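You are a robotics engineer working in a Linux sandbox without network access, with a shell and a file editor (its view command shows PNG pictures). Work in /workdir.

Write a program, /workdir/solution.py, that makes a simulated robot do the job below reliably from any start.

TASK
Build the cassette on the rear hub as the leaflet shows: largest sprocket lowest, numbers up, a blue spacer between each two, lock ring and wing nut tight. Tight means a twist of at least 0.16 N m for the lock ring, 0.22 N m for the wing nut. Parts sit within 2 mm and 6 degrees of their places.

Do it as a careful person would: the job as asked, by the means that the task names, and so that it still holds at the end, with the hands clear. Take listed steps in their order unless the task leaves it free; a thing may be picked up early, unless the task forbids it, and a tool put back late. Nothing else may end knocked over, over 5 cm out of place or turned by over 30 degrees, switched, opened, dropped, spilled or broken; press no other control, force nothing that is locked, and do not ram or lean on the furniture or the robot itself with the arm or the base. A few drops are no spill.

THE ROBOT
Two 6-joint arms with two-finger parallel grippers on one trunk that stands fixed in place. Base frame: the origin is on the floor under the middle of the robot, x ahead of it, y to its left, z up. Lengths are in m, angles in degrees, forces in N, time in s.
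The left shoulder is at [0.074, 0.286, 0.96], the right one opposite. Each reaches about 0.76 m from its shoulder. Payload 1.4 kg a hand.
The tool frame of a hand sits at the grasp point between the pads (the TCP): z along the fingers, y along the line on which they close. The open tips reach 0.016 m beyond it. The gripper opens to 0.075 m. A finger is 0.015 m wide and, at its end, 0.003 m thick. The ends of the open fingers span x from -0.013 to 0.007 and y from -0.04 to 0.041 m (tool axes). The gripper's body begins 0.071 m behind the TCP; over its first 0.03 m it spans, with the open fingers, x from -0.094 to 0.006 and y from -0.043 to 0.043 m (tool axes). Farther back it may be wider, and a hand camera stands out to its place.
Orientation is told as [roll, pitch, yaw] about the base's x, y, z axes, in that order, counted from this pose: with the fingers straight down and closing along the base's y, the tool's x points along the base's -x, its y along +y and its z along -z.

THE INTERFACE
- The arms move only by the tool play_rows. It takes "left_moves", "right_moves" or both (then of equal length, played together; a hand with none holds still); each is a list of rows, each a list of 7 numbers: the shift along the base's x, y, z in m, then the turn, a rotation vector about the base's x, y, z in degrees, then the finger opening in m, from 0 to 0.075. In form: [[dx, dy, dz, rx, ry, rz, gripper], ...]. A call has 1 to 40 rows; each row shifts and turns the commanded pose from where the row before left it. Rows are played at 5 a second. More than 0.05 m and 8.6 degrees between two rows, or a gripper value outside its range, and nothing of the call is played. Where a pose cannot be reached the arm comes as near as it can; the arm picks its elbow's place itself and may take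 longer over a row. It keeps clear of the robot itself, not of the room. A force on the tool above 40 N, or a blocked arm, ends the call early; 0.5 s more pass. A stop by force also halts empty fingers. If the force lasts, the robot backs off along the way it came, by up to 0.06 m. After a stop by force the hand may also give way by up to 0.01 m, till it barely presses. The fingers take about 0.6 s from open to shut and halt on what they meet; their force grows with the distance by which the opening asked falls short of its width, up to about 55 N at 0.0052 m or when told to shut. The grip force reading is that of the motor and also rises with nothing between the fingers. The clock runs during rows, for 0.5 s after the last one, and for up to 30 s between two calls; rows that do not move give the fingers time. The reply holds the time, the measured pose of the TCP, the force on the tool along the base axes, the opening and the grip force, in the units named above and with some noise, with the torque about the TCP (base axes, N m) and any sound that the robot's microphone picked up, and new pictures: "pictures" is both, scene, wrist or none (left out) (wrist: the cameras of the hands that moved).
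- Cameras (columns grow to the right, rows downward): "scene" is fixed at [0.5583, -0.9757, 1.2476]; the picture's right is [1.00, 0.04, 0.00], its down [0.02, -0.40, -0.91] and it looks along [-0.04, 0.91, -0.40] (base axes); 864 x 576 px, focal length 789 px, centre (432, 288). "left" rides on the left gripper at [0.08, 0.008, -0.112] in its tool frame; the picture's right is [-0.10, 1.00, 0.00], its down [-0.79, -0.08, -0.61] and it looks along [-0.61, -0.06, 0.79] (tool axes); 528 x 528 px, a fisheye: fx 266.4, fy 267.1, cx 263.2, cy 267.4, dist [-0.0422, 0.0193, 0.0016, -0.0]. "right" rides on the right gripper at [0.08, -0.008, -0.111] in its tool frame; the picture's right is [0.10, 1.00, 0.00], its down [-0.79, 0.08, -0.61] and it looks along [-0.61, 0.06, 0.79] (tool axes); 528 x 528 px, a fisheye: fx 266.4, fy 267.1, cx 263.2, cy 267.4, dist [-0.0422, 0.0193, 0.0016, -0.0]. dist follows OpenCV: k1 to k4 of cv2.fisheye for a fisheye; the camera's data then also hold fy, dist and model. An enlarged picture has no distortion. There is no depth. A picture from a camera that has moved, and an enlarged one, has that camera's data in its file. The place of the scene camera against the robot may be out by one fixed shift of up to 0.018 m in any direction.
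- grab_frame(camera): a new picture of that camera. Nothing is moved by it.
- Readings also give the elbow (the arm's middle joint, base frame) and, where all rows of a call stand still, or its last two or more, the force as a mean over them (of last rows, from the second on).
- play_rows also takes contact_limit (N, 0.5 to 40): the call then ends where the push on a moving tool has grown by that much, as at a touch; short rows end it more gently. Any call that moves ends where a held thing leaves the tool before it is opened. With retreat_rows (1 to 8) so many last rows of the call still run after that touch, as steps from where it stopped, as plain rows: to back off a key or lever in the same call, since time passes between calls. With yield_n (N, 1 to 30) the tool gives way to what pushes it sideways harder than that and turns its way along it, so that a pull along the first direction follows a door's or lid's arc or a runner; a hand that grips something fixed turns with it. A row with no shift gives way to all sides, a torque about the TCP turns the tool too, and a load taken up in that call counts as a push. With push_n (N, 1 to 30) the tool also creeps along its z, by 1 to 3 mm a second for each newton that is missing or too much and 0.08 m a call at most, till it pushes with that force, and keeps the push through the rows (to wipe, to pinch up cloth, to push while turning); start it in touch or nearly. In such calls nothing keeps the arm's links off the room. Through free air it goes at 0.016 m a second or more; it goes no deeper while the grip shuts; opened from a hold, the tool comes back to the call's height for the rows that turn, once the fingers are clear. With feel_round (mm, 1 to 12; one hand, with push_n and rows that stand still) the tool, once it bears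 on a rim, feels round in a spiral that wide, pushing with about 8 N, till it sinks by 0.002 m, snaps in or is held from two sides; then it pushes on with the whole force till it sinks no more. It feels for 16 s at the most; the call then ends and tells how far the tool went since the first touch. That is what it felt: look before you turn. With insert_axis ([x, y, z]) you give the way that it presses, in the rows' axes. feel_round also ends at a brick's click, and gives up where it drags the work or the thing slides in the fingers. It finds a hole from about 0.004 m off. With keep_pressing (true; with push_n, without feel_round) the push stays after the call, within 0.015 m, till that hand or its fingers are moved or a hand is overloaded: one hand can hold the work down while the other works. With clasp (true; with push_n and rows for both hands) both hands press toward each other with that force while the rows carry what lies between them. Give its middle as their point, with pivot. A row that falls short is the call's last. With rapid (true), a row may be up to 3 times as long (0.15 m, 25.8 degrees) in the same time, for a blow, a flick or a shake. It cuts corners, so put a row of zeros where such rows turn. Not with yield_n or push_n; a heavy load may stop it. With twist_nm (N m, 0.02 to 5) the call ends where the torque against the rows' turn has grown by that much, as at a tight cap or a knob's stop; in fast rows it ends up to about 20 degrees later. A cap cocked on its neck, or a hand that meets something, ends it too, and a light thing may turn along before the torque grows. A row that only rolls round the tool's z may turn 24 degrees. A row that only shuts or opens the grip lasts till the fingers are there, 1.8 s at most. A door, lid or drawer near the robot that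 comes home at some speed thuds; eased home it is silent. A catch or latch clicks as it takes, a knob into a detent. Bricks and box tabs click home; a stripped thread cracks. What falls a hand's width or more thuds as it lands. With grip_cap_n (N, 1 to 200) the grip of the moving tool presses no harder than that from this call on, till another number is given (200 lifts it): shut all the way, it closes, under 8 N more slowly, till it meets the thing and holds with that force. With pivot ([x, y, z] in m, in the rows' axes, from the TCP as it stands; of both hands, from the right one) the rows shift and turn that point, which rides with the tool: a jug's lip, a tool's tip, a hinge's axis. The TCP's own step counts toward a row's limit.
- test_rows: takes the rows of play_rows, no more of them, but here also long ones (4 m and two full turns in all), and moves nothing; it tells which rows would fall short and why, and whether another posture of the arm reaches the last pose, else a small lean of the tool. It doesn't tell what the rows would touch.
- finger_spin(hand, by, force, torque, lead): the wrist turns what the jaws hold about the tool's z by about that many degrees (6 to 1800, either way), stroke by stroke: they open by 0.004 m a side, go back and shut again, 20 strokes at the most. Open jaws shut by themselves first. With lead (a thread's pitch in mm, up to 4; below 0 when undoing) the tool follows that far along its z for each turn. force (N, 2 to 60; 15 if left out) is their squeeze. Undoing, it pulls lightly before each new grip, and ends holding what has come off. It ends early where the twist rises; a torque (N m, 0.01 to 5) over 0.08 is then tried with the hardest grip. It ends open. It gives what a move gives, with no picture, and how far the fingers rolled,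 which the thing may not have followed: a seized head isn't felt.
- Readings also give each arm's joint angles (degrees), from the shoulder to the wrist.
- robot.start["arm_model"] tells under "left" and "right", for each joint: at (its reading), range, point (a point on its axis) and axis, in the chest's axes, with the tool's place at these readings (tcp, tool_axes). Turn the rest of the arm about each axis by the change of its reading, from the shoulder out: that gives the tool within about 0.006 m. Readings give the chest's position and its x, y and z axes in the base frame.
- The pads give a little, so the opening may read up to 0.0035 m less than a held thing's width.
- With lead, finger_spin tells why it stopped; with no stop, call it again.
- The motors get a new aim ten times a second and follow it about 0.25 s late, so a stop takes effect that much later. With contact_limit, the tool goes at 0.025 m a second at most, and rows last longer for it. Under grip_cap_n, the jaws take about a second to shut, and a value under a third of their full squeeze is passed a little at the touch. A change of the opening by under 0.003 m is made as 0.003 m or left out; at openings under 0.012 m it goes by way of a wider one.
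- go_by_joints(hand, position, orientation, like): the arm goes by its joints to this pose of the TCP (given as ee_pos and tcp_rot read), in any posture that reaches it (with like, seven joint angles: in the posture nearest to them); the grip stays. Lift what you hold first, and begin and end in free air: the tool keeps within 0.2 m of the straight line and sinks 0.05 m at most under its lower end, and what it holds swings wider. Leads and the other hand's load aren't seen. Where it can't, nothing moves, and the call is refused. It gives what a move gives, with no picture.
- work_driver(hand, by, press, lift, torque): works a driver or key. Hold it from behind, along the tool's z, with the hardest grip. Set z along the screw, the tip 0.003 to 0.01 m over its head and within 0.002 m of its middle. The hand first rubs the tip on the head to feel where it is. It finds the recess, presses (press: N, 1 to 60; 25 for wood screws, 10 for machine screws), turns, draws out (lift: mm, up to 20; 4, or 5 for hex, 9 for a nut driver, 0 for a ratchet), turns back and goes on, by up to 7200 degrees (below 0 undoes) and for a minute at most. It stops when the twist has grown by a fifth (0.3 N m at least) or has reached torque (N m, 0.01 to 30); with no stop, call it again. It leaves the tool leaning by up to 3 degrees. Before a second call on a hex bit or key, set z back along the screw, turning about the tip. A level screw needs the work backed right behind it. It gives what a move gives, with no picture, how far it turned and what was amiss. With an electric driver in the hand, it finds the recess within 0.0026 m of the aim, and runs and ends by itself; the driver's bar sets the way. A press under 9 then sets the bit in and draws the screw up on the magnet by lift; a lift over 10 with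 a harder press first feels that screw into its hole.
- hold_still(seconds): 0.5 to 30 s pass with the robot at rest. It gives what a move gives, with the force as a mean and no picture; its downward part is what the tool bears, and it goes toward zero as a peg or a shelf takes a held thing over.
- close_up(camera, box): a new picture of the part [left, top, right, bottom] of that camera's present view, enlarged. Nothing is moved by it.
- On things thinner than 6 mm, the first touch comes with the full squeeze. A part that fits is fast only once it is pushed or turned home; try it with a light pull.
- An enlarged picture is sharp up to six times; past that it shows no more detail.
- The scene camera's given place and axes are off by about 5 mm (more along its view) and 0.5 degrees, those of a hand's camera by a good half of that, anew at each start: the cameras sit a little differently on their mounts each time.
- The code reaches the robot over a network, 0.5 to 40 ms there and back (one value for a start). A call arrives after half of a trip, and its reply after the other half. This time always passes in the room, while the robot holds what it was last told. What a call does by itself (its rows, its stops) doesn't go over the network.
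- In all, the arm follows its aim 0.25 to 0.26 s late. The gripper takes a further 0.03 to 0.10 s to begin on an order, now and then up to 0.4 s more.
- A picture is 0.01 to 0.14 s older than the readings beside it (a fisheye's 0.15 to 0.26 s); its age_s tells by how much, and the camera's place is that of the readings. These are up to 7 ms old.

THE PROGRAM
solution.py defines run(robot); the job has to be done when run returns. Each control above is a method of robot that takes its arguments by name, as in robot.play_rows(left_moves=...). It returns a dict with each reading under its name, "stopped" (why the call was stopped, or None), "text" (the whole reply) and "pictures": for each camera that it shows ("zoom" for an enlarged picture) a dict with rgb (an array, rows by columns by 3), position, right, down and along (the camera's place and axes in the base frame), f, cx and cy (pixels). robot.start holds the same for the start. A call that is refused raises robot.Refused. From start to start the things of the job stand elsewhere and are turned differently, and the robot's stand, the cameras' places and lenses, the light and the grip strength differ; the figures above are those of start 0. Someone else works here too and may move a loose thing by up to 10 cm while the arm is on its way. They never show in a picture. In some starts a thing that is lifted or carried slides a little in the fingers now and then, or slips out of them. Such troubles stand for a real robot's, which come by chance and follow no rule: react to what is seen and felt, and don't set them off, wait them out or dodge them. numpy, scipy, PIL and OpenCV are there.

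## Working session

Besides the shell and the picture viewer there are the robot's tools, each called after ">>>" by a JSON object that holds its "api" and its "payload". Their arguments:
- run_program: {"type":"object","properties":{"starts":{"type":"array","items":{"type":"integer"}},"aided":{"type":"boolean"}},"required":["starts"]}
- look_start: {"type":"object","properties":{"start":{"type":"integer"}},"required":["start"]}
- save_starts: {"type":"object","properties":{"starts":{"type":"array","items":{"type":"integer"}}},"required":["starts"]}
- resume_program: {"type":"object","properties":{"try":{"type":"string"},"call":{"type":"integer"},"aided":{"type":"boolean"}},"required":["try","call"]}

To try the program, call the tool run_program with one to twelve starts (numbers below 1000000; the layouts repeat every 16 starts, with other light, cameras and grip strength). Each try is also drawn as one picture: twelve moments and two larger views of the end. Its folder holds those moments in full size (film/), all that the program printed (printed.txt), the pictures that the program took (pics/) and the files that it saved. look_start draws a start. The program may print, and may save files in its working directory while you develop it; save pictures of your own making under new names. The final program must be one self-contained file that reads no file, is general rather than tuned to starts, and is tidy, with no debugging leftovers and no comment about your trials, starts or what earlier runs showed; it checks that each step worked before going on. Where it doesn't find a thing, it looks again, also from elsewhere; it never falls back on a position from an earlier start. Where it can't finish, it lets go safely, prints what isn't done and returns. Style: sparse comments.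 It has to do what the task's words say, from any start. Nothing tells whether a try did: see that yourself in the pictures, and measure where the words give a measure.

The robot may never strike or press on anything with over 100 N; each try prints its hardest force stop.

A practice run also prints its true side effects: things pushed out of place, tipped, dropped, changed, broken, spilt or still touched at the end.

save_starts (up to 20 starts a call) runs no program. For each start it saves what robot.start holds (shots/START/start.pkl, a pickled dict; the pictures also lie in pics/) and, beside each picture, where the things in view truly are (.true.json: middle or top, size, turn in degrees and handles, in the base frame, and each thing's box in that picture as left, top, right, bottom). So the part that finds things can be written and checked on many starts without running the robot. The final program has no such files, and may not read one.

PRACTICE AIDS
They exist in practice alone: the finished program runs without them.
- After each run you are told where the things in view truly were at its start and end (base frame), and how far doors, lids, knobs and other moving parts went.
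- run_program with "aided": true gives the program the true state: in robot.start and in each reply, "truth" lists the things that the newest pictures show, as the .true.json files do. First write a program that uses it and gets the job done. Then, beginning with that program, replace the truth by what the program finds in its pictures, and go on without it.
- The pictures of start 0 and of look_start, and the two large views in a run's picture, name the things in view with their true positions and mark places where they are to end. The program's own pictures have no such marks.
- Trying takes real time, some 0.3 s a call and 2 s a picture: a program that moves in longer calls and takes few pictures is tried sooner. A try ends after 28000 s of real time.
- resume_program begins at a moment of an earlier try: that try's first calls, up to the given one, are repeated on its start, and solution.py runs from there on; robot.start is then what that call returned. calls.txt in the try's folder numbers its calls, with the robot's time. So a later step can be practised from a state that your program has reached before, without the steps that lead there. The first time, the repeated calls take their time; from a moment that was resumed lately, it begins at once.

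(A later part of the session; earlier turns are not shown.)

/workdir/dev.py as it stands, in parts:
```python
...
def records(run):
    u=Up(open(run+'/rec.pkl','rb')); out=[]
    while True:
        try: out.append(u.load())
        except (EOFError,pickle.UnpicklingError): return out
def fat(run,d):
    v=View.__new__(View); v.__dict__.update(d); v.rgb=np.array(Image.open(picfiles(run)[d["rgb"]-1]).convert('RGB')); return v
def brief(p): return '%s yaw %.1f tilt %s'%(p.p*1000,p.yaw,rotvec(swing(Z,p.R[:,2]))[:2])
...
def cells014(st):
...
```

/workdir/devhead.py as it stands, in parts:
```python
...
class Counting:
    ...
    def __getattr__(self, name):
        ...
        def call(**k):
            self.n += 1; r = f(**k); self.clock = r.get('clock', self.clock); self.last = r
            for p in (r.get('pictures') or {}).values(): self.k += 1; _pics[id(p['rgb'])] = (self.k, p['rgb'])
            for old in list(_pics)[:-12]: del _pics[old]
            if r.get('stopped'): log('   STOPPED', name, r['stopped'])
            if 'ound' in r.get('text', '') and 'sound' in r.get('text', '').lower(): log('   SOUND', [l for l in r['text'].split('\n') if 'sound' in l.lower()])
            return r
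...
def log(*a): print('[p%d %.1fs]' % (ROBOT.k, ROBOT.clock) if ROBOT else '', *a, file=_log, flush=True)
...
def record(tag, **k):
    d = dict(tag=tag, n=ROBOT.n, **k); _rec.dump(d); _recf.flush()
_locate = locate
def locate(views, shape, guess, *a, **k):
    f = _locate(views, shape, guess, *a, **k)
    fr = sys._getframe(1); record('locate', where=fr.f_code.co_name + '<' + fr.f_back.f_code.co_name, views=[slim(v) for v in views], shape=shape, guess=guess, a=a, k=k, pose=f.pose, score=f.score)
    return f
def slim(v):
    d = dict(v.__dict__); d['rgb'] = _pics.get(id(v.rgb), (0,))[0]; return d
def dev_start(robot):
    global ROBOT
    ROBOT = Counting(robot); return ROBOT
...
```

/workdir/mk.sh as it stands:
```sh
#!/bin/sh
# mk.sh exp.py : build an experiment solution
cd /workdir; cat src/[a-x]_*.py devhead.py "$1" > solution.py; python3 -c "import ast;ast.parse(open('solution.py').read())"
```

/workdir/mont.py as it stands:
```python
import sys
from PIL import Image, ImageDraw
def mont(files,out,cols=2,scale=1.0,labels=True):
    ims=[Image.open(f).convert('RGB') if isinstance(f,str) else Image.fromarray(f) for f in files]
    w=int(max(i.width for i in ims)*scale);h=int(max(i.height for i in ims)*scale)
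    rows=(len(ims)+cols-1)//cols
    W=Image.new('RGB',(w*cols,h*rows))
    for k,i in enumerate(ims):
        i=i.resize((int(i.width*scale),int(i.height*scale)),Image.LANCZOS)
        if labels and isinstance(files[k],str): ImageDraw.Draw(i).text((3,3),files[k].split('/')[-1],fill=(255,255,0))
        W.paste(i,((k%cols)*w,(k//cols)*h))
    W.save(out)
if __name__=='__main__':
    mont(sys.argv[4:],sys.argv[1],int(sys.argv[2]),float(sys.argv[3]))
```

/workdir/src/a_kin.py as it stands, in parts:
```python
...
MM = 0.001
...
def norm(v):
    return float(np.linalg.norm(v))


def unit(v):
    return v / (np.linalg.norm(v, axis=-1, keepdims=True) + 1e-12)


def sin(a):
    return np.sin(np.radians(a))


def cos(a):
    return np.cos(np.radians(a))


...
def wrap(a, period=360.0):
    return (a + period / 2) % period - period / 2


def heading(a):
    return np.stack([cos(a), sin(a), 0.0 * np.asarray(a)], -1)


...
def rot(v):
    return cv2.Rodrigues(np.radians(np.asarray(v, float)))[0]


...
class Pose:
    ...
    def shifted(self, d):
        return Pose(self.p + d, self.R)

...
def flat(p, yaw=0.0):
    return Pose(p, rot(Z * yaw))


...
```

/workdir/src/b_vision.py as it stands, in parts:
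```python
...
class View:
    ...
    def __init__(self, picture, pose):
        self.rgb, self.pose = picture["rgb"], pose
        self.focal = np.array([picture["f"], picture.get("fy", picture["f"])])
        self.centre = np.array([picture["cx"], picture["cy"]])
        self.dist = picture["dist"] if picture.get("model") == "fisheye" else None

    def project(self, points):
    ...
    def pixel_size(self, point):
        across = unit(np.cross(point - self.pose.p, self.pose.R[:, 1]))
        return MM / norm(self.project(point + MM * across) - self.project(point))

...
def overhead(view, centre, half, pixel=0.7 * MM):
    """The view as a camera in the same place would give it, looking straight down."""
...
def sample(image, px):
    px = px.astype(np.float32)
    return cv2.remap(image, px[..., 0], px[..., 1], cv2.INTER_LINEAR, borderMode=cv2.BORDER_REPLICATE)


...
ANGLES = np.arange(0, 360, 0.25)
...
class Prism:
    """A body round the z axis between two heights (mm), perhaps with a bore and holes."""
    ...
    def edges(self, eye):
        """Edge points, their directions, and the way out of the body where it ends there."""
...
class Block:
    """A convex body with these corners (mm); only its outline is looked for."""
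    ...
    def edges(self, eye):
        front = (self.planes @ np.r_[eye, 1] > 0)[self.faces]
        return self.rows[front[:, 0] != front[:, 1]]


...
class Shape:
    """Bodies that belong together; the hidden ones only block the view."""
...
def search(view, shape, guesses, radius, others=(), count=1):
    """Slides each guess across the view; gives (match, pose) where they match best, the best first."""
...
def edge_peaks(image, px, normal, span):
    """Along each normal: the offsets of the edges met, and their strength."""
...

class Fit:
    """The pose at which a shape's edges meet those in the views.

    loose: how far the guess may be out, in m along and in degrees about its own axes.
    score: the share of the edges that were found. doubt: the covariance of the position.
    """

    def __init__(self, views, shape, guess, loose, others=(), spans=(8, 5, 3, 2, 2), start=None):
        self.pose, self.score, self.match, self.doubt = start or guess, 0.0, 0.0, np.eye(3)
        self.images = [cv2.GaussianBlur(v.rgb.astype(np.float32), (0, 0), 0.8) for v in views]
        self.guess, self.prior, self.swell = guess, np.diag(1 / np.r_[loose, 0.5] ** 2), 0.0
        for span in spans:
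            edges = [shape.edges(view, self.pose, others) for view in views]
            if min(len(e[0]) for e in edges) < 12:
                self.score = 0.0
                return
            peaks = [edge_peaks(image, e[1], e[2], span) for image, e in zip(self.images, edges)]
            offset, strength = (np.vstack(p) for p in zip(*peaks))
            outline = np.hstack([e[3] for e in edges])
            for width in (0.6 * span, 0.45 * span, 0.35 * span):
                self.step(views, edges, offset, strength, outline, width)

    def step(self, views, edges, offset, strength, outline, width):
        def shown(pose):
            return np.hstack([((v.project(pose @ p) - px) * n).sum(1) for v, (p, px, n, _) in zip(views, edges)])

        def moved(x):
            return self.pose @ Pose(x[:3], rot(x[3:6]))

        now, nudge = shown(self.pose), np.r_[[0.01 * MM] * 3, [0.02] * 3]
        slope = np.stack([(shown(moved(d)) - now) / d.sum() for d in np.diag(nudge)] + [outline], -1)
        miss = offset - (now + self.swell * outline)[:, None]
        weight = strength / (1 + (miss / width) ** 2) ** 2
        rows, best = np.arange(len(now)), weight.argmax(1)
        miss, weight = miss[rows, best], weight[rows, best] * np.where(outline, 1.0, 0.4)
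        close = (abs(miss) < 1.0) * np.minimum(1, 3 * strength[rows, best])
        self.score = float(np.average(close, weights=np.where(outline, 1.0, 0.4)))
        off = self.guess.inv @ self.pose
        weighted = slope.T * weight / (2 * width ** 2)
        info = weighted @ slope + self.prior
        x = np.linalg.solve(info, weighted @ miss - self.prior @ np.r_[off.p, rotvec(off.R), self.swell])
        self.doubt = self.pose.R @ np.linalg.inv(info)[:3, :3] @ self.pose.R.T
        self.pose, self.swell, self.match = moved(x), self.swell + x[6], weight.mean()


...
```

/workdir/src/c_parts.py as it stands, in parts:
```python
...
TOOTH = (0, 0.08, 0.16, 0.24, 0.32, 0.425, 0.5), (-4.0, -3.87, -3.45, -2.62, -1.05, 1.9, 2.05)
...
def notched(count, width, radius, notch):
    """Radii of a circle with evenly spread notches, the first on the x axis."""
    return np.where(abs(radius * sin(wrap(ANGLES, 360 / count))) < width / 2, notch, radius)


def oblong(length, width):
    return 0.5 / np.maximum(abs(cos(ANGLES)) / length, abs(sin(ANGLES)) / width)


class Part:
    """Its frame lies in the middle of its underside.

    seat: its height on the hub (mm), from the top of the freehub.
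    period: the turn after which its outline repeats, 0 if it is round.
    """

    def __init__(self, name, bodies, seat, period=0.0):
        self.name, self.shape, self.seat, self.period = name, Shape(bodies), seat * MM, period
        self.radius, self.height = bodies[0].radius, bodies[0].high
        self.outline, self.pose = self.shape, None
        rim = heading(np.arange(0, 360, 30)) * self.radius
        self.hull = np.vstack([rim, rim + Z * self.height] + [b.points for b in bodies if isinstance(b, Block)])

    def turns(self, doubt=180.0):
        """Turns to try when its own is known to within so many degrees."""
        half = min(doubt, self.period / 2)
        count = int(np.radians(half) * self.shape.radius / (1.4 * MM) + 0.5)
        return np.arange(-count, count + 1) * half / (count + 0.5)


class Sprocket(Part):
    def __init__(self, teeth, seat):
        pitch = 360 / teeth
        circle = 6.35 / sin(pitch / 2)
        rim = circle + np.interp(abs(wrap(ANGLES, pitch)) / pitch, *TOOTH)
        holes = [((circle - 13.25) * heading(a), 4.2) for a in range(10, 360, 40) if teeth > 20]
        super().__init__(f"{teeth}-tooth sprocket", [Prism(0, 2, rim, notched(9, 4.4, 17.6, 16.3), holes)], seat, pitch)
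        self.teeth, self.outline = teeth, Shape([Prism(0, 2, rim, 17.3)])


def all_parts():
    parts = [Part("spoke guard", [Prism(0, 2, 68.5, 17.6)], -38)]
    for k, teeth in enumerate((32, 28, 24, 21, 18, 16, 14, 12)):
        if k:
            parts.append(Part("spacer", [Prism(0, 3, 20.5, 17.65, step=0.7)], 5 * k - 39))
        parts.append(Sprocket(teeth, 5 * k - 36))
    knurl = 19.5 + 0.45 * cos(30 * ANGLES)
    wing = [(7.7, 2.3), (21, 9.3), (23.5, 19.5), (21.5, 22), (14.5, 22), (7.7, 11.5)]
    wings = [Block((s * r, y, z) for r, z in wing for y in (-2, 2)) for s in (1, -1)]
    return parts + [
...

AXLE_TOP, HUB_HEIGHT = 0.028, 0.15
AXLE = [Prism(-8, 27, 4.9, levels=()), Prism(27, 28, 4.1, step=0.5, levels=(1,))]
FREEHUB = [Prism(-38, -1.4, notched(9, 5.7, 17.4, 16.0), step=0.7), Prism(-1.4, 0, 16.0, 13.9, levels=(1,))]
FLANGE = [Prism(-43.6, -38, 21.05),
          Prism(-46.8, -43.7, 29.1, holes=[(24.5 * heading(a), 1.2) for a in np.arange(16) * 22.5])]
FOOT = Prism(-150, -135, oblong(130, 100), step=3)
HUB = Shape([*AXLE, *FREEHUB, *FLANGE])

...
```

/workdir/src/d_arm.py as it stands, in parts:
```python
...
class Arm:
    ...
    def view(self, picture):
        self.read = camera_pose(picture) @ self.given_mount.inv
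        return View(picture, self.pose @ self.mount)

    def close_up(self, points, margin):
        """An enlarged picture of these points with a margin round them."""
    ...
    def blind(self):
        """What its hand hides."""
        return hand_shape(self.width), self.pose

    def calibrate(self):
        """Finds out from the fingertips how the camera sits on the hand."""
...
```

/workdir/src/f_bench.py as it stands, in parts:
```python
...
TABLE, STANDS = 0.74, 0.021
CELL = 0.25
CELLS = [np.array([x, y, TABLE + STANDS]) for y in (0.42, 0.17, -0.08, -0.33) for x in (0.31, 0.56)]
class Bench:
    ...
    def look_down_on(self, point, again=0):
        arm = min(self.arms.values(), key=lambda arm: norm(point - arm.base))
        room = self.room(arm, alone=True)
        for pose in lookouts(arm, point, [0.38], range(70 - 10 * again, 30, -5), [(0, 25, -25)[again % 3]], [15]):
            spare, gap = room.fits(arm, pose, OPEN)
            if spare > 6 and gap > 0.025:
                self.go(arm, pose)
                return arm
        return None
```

View /tmp/m.png

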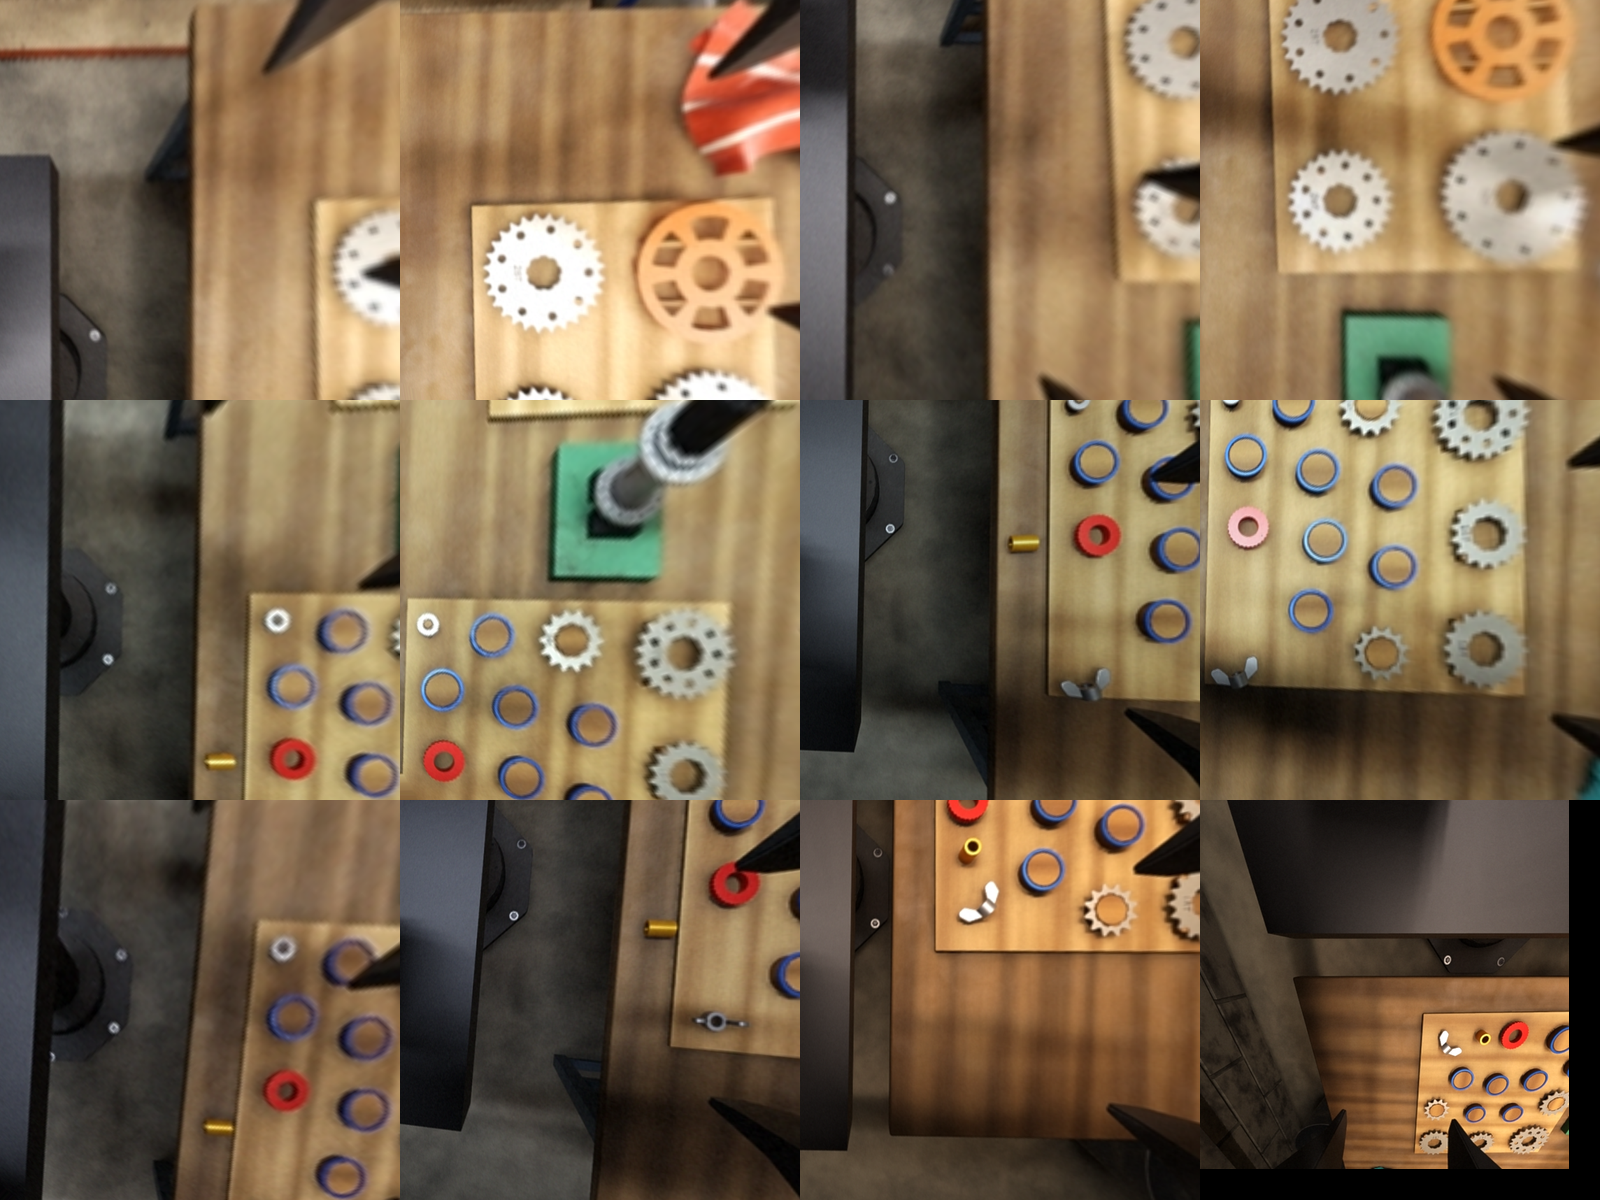

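```bash
cd /workdir && python3 - <<'E'
s=open('src/b_vision.py').read()
a=s.index('def locate(')
s=s[:a]+'''def locate(views, shape, guesses, radius, slack=(1, 1, 1), others=(), tries=3):
    """The best fit within a radius of any of the guesses, turned from it by about the slack."""
    ray = guesses[0].p - views[0].pose.p
    pace = np.clip(1.2 * MM * norm(ray) / shape.radius, 3 * MM, 10 * MM)
    depths = np.arange(-int(radius / pace), int(radius / pace) + 1) * pace
    starts = search(views[0], shape, [g.shifted(unit(ray) * d) for d in depths for g in guesses], radius, others)
    fits = []
    for _, start in starts[:tries] or [(0, guesses[0])]:
        guess = min(guesses, key=lambda g: norm(g.R - start.R))
        fits.append(Fit(views, shape, guess, [radius] * 3 + list(slack), others, start=start))
    return max(fits, key=lambda fit: fit.score)
'''
open('src/b_vision.py','w').write(s)

s=open('src/c_parts.py').read()
a=s.index('class Part:');b=s.index('AXLE_TOP')
s=s[:a]+'''class Part:
    """Its frame lies in the middle of its underside.

    seat: its height on the hub (mm), from the top of the freehub.
    period: the turn after which its outline repeats, 0 if it is round.
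    stand: how far over the table it is laid out (mm).
    """

    def __init__(self, name, bodies, seat, period=0.0, stand=21.0, colour=None):
        self.name, self.shape, self.seat, self.period = name, Shape(bodies), seat * MM, period
        self.radius, self.height, self.stand, self.colour = bodies[0].radius, bodies[0].high, stand * MM, colour
        self.outline, self.pose, self.can_lie = self.shape, None, self.height > self.radius
        rim = heading(np.arange(0, 360, 30)) * self.radius
        self.hull = np.vstack([rim, rim + Z * self.height] + [b.points for b in bodies if isinstance(b, Block)])
        self.face = heading(np.arange(0, 360, 15)) * (bodies[0].bore.radius.max() + 1.4 * MM) + Z * self.height

    def turned(self, pose, doubt=180.0, apart=1.4 * MM):
        """The pose in each turn that needs trying when its own is known to within so many degrees."""
        half = min(doubt, self.period / 2)
        count = int(np.radians(half) * self.shape.radius / apart + 0.5)
        return [pose @ flat(0 * Z, k * half / (count + 0.5)) for k in range(-count, count + 1)]

    def postures(self, point):
        """The ways in which it can rest on a point."""
        poses = self.turned(flat(point), apart=2.5 * MM)
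        if self.can_lie:
            lying = Pose(Z * self.radius, rot(X * 90)) @ Pose(-Z * self.height / 2)
            poses += [flat(point, yaw) @ lying @ flat(0 * Z, roll) for yaw in range(0, 360 if self.period else 180, 15)
                      for roll in ((-17, 0, 17) if self.period else (0,))]
        return poses

    def has_colour(self, view, pose):
        if self.colour is None:
            return True
        rgb = sample(view.rgb, view.project(pose @ self.face)[None])[0].astype(float)
        return np.mean(self.colour(*rgb.T)) > 0.5

    def find(self, views, guesses, radius, tilt, others=()):
        """Its fit, when nothing sure is known of its turn."""
        return locate(views, self.outline, guesses, radius, (tilt, tilt, 8 if self.period else 0.01), others)


class Sprocket(Part):
    def __init__(self, teeth, seat):
        pitch = 360 / teeth
        circle = 6.35 / sin(pitch / 2)
        rim = circle + np.interp(abs(wrap(ANGLES, pitch)) / pitch, *TOOTH)
        holes = [((circle - 13.25) * heading(a), 4.2) for a in range(10, 360, 40) if teeth > 20]
        super().__init__(f"{teeth}-tooth sprocket", [Prism(0, 2, rim, notched(9, 4.4, 17.6, 16.3), holes)], seat, pitch)
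        self.teeth, self.outline = teeth, Shape([Prism(0, 2, rim)])

    def find(self, views, guesses, radius, tilt, others=()):
        """Fits the teeth, then tries each of them for the one at which the splines begin."""
        pose = super().find(views, guesses, radius, tilt, others).pose
        turns = [pose @ flat(0 * Z, k * self.period) for k in range(self.teeth // np.gcd(self.teeth, 9))]
        pose = max(turns, key=lambda turn: agreement(views[0], self.shape, turn, others))
        return Fit(views, self.shape, pose, [2 * MM] * 3 + [tilt, tilt, 2], others, spans=(3, 2))


def all_parts():
    parts = [Part("spoke guard", [Prism(0, 2, 68.5, 17.6)], -38)]
    for k, teeth in enumerate((32, 28, 24, 21, 18, 16, 14, 12)):
        if k:
            parts.append(Part("spacer", [Prism(0, 3, 20.5, 17.65, step=0.7)], 5 * k - 39, stand=23,
                              colour=lambda r, g, b: b > 0.95 * r))
        parts.append(Sprocket(teeth, 5 * k - 36))
    ring = [Prism(0, 8.6, 19.5 + 0.45 * cos(30 * ANGLES), 10.0, step=0.7), Prism(-3.8, 0, 14.0, 10.0, levels=(0,))]
    wing = [(7.7, 2.3), (21, 9.3), (23.5, 19.5), (21.5, 22), (14.5, 22), (7.7, 11.5)]
    wings = [Block((s * r, y, z) for r, z in wing for y in (-2, 2)) for s in (1, -1)]
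    return parts + [
        Part("lock ring", ring, 1, 12, stand=13, colour=lambda r, g, b: r - g > 2 * (g - b) + 15),
        Part("sleeve", [Prism(0, 25.5, 8.25, 5.5, step=0.5)], -12, stand=5),
        Part("washer", [Prism(0, 2, 10.75, 5.3, step=0.5)], 13.5, stand=22),
        Part("wing nut", [Prism(0, 11.5, 9.0, 5.25, step=0.5), *wings], 15.5, 180, stand=9)]


'''+s[b:]
s=s.replace('''FOOT = Prism(-150, -135, oblong(130, 100), step=3)
HUB = Shape([*AXLE, *FREEHUB, *FLANGE])''','''BARREL = [Prism(-101, -46.8, 17.0, levels=()), Prism(-104, -101, 29.1), Prism(-135, -104, 19.0, levels=())]
FOOT = Prism(-150, -135, oblong(130, 100), step=3, levels=(1,))
HUB = Shape([*AXLE, *FREEHUB, *FLANGE, FOOT], BARREL)''')
open('src/c_parts.py','w').write(s)

s=open('src/b_vision.py').read()
s=s.replace('''class Fit:''','''def agreement(view, shape, pose, others=()):
    """How well the shape's edges meet those in the view, as it stands."""
    _, px, normal, _ = shape.edges(view, pose, others)
    if not len(px):
        return 0.0
    offset, strength = edge_peaks(view.smooth, px, normal, 3)
    return (strength / (1 + (offset / 1.2) ** 2)).max(1).mean()


class Fit:''')
s=s.replace('''        self.images = [cv2.GaussianBlur(v.rgb.astype(np.float32), (0, 0), 0.8) for v in views]
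''','')
s=s.replace("peaks = [edge_peaks(image, e[1], e[2], span) for image, e in zip(self.images, edges)]","peaks = [edge_peaks(view.smooth, e[1], e[2], span) for view, e in zip(views, edges)]")
s=s.replace('''        self.rgb, self.pose = picture["rgb"], pose
''','''        self.rgb, self.pose = picture["rgb"], pose
        self.smooth = cv2.GaussianBlur(self.rgb.astype(np.float32), (0, 0), 0.8)
''')
s=s.replace("self.pose, self.swell, self.match = moved(x), self.swell + x[6], weight.mean()","self.pose, self.swell = moved(x), self.swell + x[6]").replace("self.pose, self.score, self.match, self.doubt = start or guess, 0.0, 0.0, np.eye(3)","self.pose, self.score, self.doubt = start or guess, 0.0, np.eye(3)")
open('src/b_vision.py','w').write(s)

s=open('devhead.py').read()
s=s.replace("d['rgb'] = _pics.get(id(v.rgb), (0,))[0]; return d","d['rgb'] = _pics.get(id(v.rgb), (0,))[0]; d.pop('smooth'); return d").replace("list(_pics)[:-12]","list(_pics)[:-30]")
open('devhead.py','w').write(s)
s=open('dev.py').read()
s=s.replace(".convert('RGB')); return v",".convert('RGB')); v.smooth=cv2.GaussianBlur(v.rgb.astype(np.float32),(0,0),.8); return v")
open('dev.py','w').write(s)

s=open('src/f_bench.py').read()
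s=s.replace('''range(70 - 10 * again, 30, -5), [(0, 25, -25)[again % 3]], [15]):''','''range(70 - 10 * again, 30, -5), [(0, 25, -25)[again % 3]], [12]):''')
open('src/f_bench.py','w').write(s)
E
cat > exp/e6.py <<'E'
def run(robot):
    robot=dev_start(robot); b=Bench(robot)
    for c in CELLS:
        arm=b.look_down_on(c)
        if arm is None: log('no lookout',c); continue
        if arm.mount_score<.5:
            arm.calibrate(); log('cal',arm.name,arm.mount_score,(arm.mount.p-arm.given_mount.p)*1000)
        for s in (1,-1):
          for t in (1,-1):
            p=c+np.array([s,t,0])*CELL/4
            v=arm.close_up(p+heading(np.arange(0,360,45))*.125,0)
            record('cell',view=slim(v),cell=p,blind=arm.blind()); log('cell',p,v.pose.p,v.focal,v.pixel_size(p)*1000)
E
./mk.sh exp/e6.py
```

```text
(no output)
```

>>> {"api": "run_program", "payload": {"starts": [0,8,6], "aided": true}}

```text
start 0: the program ran to its end; ended at 36 s after 61 calls; force stops 0; side effects: none; picture: runs/015_start0/film.png
truly, at the start (base frame, m): rear hub middle [0.544, 0.0, 0.829], turned -90.0 degrees; spoke guard middle [0.65, 0.346, 0.762], turned -88.0 degrees; thirty-two tooth sprocket middle [0.655, 0.186, 0.762], turned -88.0 degrees; spacer middle [0.535, -0.211, 0.764], turned -90.0 degrees; twenty-eight tooth sprocket middle [0.49, 0.346, 0.762], turned -88.0 degrees; spacer middle [0.535, -0.291, 0.764], turned -90.0 degrees; twenty-four tooth sprocket middle [0.489, 0.181, 0.762], turned -88.0 degrees; spacer middle [0.435, -0.126, 0.764], turned -90.0 degrees; twenty-one tooth sprocket middle [0.618, -0.137, 0.762], turned -90.0 degrees; spacer middle [0.46, -0.196, 0.764], turned -90.0 degrees; eighteen tooth sprocket middle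 [0.622, -0.367, 0.762], turned -90.0 degrees; spacer middle [0.468, -0.266, 0.764], turned -90.0 degrees; sixteen tooth sprocket middle [0.625, -0.255, 0.762], turned -90.0 degrees; spacer middle [0.455, -0.336, 0.764], turned -90.0 degrees; fourteen tooth sprocket middle [0.512, -0.127, 0.762], turned -90.0 degrees; spacer middle [0.388, -0.181, 0.764], turned -90.0 degrees
truly, at the end (base frame, m): rear hub middle [0.544, 0.0, 0.829], turned -90.0 degrees; spoke guard middle [0.65, 0.346, 0.762], turned -88.0 degrees; thirty-two tooth sprocket middle [0.655, 0.186, 0.762], turned -88.0 degrees; spacer middle [0.535, -0.211, 0.764], turned -90.0 degrees; twenty-eight tooth sprocket middle [0.49, 0.346, 0.762], turned -88.0 degrees; spacer middle [0.535, -0.291, 0.764], turned -90.0 degrees; twenty-four tooth sprocket middle [0.489, 0.181, 0.762], turned -88.0 degrees; spacer middle [0.435, -0.126, 0.764], turned -90.0 degrees; twenty-one tooth sprocket middle [0.618, -0.137, 0.762], turned -90.0 degrees; spacer middle [0.46, -0.196, 0.764], turned -90.0 degrees; eighteen tooth sprocket middle [0.622, -0.367, 0.762], turned -90.0 degrees; spacer middle [0.468, -0.266, 0.764], turned -90.0 degrees; sixteen tooth sprocket middle [0.625, -0.255, 0.762], turned -90.0 degrees; spacer middle [0.455, -0.336, 0.764], turned -90.0 degrees; fourteen tooth sprocket middle [0.512, -0.127, 0.762], turned -90.0 degrees; spacer middle [0.388, -0.181, 0.764], turned -90.0 degrees

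start 8: the program ran to its end; ended at 34 s after 61 calls; force stops 0; side effects: none; picture: runs/015_start8/film.png
truly, at the start (base frame, m): rear hub middle [0.44, 0.15, 0.829], turned -90.0 degrees; spoke guard middle [0.501, 0.504, 0.762], turned -86.0 degrees; thirty-two tooth sprocket middle [0.514, 0.345, 0.762], turned -86.0 degrees; spacer middle [0.428, -0.067, 0.764], turned -89.0 degrees; twenty-eight tooth sprocket middle [0.342, 0.497, 0.762], turned -86.0 degrees; spacer middle [0.429, -0.147, 0.764], turned -89.0 degrees; twenty-four tooth sprocket middle [0.348, 0.332, 0.762], turned -86.0 degrees; spacer middle [0.327, 0.017, 0.764], turned -89.0 degrees; twenty-one tooth sprocket middle [0.51, 0.008, 0.762], turned -89.0 degrees; spacer middle [0.353, -0.053, 0.764], turned -89.0 degrees; eighteen tooth sprocket middle [0.516, -0.222, 0.762], turned -89.0 degrees; spacer middle [0.361, -0.122, 0.764], turned -89.0 degrees; sixteen tooth sprocket middle [0.518, -0.11, 0.762], turned -89.0 degrees; spacer middle [0.349, -0.193, 0.764], turned -89.0 degrees; fourteen tooth sprocket middle [0.404, 0.017, 0.762], turned -89.0 degrees; spacer middle [0.28, -0.038, 0.764], turned -89.0 degrees
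truly, at the end (base frame, m): rear hub middle [0.44, 0.15, 0.829], turned -90.0 degrees; spoke guard middle [0.501, 0.504, 0.762], turned -86.0 degrees; thirty-two tooth sprocket middle [0.514, 0.345, 0.762], turned -86.0 degrees; spacer middle [0.428, -0.067, 0.764], turned -89.0 degrees; twenty-eight tooth sprocket middle [0.342, 0.497, 0.762], turned -86.0 degrees; spacer middle [0.429, -0.147, 0.764], turned -89.0 degrees; twenty-four tooth sprocket middle [0.348, 0.332, 0.762], turned -86.0 degrees; spacer middle [0.327, 0.017, 0.764], turned -89.0 degrees; twenty-one tooth sprocket middle [0.51, 0.008, 0.762], turned -89.0 degrees; spacer middle [0.353, -0.053, 0.764], turned -89.0 degrees; eighteen tooth sprocket middle [0.516, -0.222, 0.762], turned -89.0 degrees; spacer middle [0.361, -0.122, 0.764], turned -89.0 degrees; sixteen tooth sprocket middle [0.518, -0.11, 0.762], turned -89.0 degrees; spacer middle [0.349, -0.193, 0.764], turned -89.0 degrees; fourteen tooth sprocket middle [0.404, 0.017, 0.762], turned -89.0 degrees; spacer middle [0.28, -0.038, 0.764], turned -89.0 degrees

start 6: the program ran to its end; ended at 32 s after 58 calls; force stops 0; side effects: none; picture: runs/015_start6/film.png
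truly, at the start (base frame, m): rear hub middle [0.575, 0.15, 0.829], turned 164.0 degrees; spoke guard middle [0.583, 0.476, 0.762], turned -95.0 degrees; thirty-two tooth sprocket middle [0.57, 0.316, 0.762], turned -95.0 degrees; spacer middle [0.557, -0.064, 0.764], turned -90.0 degrees; twenty-eight tooth sprocket middle [0.425, 0.494, 0.762], turned -95.0 degrees; spacer middle [0.558, -0.144, 0.764], turned -90.0 degrees; twenty-four tooth sprocket middle [0.404, 0.33, 0.762], turned -95.0 degrees; spacer middle [0.457, 0.02, 0.764], turned -90.0 degrees; twenty-one tooth sprocket middle [0.64, 0.01, 0.762], turned -90.0 degrees; spacer middle [0.482, -0.05, 0.764], turned -90.0 degrees; eighteen tooth sprocket middle [0.645, -0.22, 0.762], turned -90.0 degrees; spacer middle [0.49, -0.12, 0.764], turned -90.0 degrees; sixteen tooth sprocket middle [0.647, -0.108, 0.762], turned -90.0 degrees; spacer middle [0.478, -0.19, 0.764], turned -90.0 degrees; fourteen tooth sprocket middle [0.534, 0.019, 0.762], turned -90.0 degrees; spacer middle [0.41, -0.035, 0.764], turned -90.0 degrees
truly, at the end (base frame, m): rear hub middle [0.575, 0.15, 0.829], turned 164.0 degrees; spoke guard middle [0.583, 0.476, 0.762], turned -95.0 degrees; thirty-two tooth sprocket middle [0.57, 0.316, 0.762], turned -95.0 degrees; spacer middle [0.557, -0.064, 0.764], turned -90.0 degrees; twenty-eight tooth sprocket middle [0.425, 0.494, 0.762], turned -95.0 degrees; spacer middle [0.558, -0.144, 0.764], turned -90.0 degrees; twenty-four tooth sprocket middle [0.404, 0.33, 0.762], turned -95.0 degrees; spacer middle [0.457, 0.02, 0.764], turned -90.0 degrees; twenty-one tooth sprocket middle [0.64, 0.01, 0.762], turned -90.0 degrees; spacer middle [0.482, -0.05, 0.764], turned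 -90.0 degrees; eighteen tooth sprocket middle [0.645, -0.22, 0.762], turned -90.0 degrees; spacer middle [0.49, -0.12, 0.764], turned -90.0 degrees; sixteen tooth sprocket middle [0.647, -0.108, 0.762], turned -90.0 degrees; spacer middle [0.478, -0.19, 0.764], turned -90.0 degrees; fourteen tooth sprocket middle [0.534, 0.019, 0.762], turned -90.0 degrees; spacer middle [0.41, -0.035, 0.764], turned -90.0 degrees
```

```bash
cd /workdir && awk '/cell/{print $NF}' runs/015_start0/log.txt | cut -c1-4 | tr '\n' ' '; cat > /tmp/f.py <<'E'
from dev import *
parts=all_parts(); kinds={p.name:p for p in parts}
for st in (0,8,6):
    run=f'runs/015_start{st}'; R=records(run); print('==',st); t0=time.time()
    T=[(fat(run,r['view']),r['cell']) for r in R]; O=[overhead(v,c,.14) for v,c in T]
    for name,p in kinds.items():
        F=[]; t0=time.time()
        for (v,c),o in zip(T,O):
            pt=np.array([*c[:2],TABLE+p.stand])
            for m,g in search(o,p.outline,p.postures(pt),.075,count=4 if name=='spacer' else 2): F.append((m,g,v))
        F.sort(key=lambda f:-f[0]); G=[]
        for f in F:
            if all(norm(f[1].p-g[1].p)>.03 for g in G): G.append(f)
        t1=time.time()-t0
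        print(name[:9].ljust(9),'%.0fs'%t1,' | '.join('%.2f(%d,%d)%s'%(m,*(g.p[:2]*1000),'' if p.has_colour(v,g) else 'x') for m,g,v in G[:10 if name=='spacer' else 5]))
E
python3 - < /tmp/f.py
```

```text
0.52 0.56 0.67 0.78 0.54 0.57 0.73 1.32 0.57 0.52 0.78 0.66 0.56 0.54 1.28 0.72 0.52 0.61 0.61 0.78 0.54 0.59 0.69 0.80 0.55 0.54 0.77 0.76 0.56 0.56 0.80 1.27 == 0
spoke gua 1s 0.51(667,347) | 0.28(554,-204) | 0.28(470,-339) | 0.27(501,169) | 0.27(502,347)
32-tooth  2s 0.27(670,174) | 0.23(510,342) | 0.18(517,168) | 0.12(653,-125) | 0.12(555,-94)
spacer    1s 0.92(477,-199) | 0.90(405,-191) | 0.90(484,-269) | 0.89(469,-339) | 0.89(554,-214) | 0.89(450,-114) | 0.84(553,-295) | 0.46(401,-267)x | 0.41(669,347)x | 0.39(498,169)x
28-tooth  2s 0.47(503,347) | 0.25(507,173) | 0.24(663,181) | 0.15(644,-127) | 0.14(544,-94)
24-tooth  2s 0.66(500,169) | 0.27(493,347) | 0.24(636,-130) | 0.22(653,177) | 0.17(663,-261)
21-tooth  2s 0.35(493,173) | 0.28(630,-133) | 0.23(489,354) | 0.22(640,-374) | 0.22(655,192)
18-tooth  2s 0.30(644,-377) | 0.28(487,172) | 0.24(652,-261) | 0.23(635,-129) | 0.22(642,185)
16-tooth  2s 0.39(648,-261) | 0.30(525,-120) | 0.28(482,168) | 0.26(638,-377) | 0.24(631,-128)
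14-tooth  2s 0.57(530,-119) | 0.32(642,-261) | 0.28(540,-386) | 0.27(477,172) | 0.25(634,-375)
12-tooth  2s 0.56(540,-381) | 0.33(527,-123) | 0.29(639,-266) | 0.29(475,175) | 0.27(628,179)
lock ring 1s 0.47(410,-263) | 0.38(479,-197)x | 0.38(557,-213)x | 0.38(452,-115)x | 0.38(406,-164)x
sleeve    4s 0.60(630,353) | 0.60(442,415) | 0.58(638,318) | 0.57(323,-271) | 0.57(613,-52)
washer    1s 0.88(387,-99) | 0.54(408,-264) | 0.35(624,328) | 0.34(624,363) | 0.32(204,284)
wing nut  22s 0.49(421,-205) | 0.48(447,-90) | 0.46(395,-146) | 0.46(546,-184) | 0.45(450,-132)
== 8
spoke gua 1s 0.70(491,502) | 0.30(512,342) | 0.28(353,-198) | 0.28(435,-61) | 0.26(344,335)
32-tooth  2s 0.58(512,342) | 0.21(334,507) | 0.18(361,340) | 0.13(542,-206) | 0.13(539,18)
spacer    1s 0.93(352,-199) | 0.92(285,-34) | 0.91(434,-64) | 0.91(332,22) | 0.91(366,-119) | 0.90(358,-48) | 0.90(435,-144) | 0.43(278,-119)x | 0.41(490,501)x | 0.37(457,161)x
28-tooth  2s 0.51(331,499) | 0.31(503,342) | 0.25(353,338) | 0.18(514,22) | 0.14(519,-204)
24-tooth  2s 0.56(344,335) | 0.25(514,13) | 0.25(324,493) | 0.25(496,336) | 0.21(517,-213)
21-tooth  2s 0.64(518,8) | 0.29(341,340) | 0.27(518,-220) | 0.24(505,364) | 0.22(324,486)
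18-tooth  2s 0.64(521,-226) | 0.33(529,-110) | 0.32(512,4) | 0.24(338,346) | 0.23(484,351)
16-tooth  2s 0.74(524,-110) | 0.34(517,-229) | 0.32(408,15) | 0.31(510,0) | 0.23(332,347)
14-tooth  2s 0.53(406,34) | 0.38(519,-112) | 0.35(417,-242) | 0.30(511,-221) | 0.28(512,-6)
12-tooth  1s 0.80(423,-233) | 0.38(403,37) | 0.33(515,-111) | 0.28(320,338) | 0.27(511,-233)
lock ring 1s 0.66(278,-116) | 0.39(361,-47)x | 0.38(439,-61)x | 0.38(285,-31)x | 0.38(369,-120)x
sleeve    3s 0.81(282,-173) | 0.58(427,-254) | 0.56(256,-254) | 0.55(707,405) | 0.54(290,-253)
washer    1s 0.87(269,31) | 0.66(281,-171) | 0.61(278,-117) | 0.39(276,-243) | 0.36(302,-222)
wing nut  22s 0.60(300,-241) | 0.51(450,162) | 0.47(284,-137) | 0.47(341,-36) | 0.47(428,-125)
== 6
spoke gua 1s 0.60(595,474) | 0.33(573,312) | 0.28(564,-54) | 0.26(471,-193) | 0.25(408,328)
32-tooth  3s 0.58(574,312) | 0.23(438,500) | 0.19(423,334) | 0.15(426,303) | 0.13(658,37)
spacer    1s 0.92(470,-195) | 0.90(453,18) | 0.90(499,-117) | 0.90(484,-48) | 0.90(407,-14) | 0.89(570,-136) | 0.89(562,-57) | 0.49(409,-90)x | 0.37(542,-229)x | 0.37(547,453)x
28-tooth  2s 0.65(435,497) | 0.29(564,314) | 0.27(415,332) | 0.17(644,9) | 0.16(637,38)
24-tooth  2s 0.55(412,314) | 0.26(556,318) | 0.26(426,491) | 0.24(635,28) | 0.20(674,-216)
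21-tooth  2s 0.46(639,23) | 0.32(661,-211) | 0.31(405,315) | 0.25(550,316) | 0.22(420,486)
18-tooth  2s 0.53(640,-211) | 0.30(660,-90) | 0.29(632,20) | 0.25(395,333) | 0.25(548,328)
16-tooth  2s 0.50(658,-94) | 0.32(635,-212) | 0.31(528,18) | 0.26(390,328) | 0.26(628,23)
14-tooth  2s 0.61(530,23) | 0.41(562,-223) | 0.34(653,-93) | 0.29(656,-208) | 0.25(633,9)
12-tooth  1s 0.69(543,-228) | 0.38(528,18) | 0.31(649,-97) | 0.30(651,-208) | 0.27(385,337)
lock ring 1s 0.53(419,-85) | 0.38(567,-54)x | 0.38(488,-46)x | 0.38(411,-10)x | 0.38(573,-134)x
sleeve    4s 0.75(344,-143) | 0.59(184,-136) | 0.59(542,-244) | 0.56(378,-240) | 0.56(168,282)
washer    1s 0.82(385,49) | 0.56(422,-111) | 0.42(352,-143) | 0.39(404,-231) | 0.35(697,98)
wing nut  25s 0.50(405,-229) | 0.48(434,59) | 0.47(466,1) | 0.47(425,-54) | 0.46(391,-1)
```

```bash
cd /workdir && cat > /tmp/f.py <<'E'
from dev import *
parts=all_parts(); kinds={p.name:p for p in parts}
ims=[]
sets=[]
for st in (0,8,6):
    run=f'runs/015_start{st}'; sets.append((st,[(fat(run,r['view']),r['cell']) for r in records(run)],.14))
for st in (1,3,5,12,15): sets.append((st,[(v,c) for v,c,_ in cells014(st)],.2))
for st,T,half in sets:
    y={0:-.3,1:-.26,12:-.26,15:-.1}.get(st,-.17); x={0:.36,1:.36,12:.36,6:.38,3:.33,15:.31}.get(st,.27)
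    for dy in (0,-.1):
        pt=np.array([x,y+dy+.03,.752]); v,c=min(T,key=lambda t:abs(t[1]-pt).max()); o=overhead(v,pt,.075,.5*MM)
        im=cv2.GaussianBlur(o.rgb.astype(np.float32),(0,0),1.5)+8; tone=np.log(2*im[...,2]/(im[...,0]+im[...,1]))
        ims+= [o.rgb,np.dstack([np.clip(128+160*(tone-np.median(tone)),0,255).astype(np.uint8)]*3)]
mont(ims,'/tmp/m.png',8,.66)
E
python3 - < /tmp/f.py
```

```text
(no output)
```

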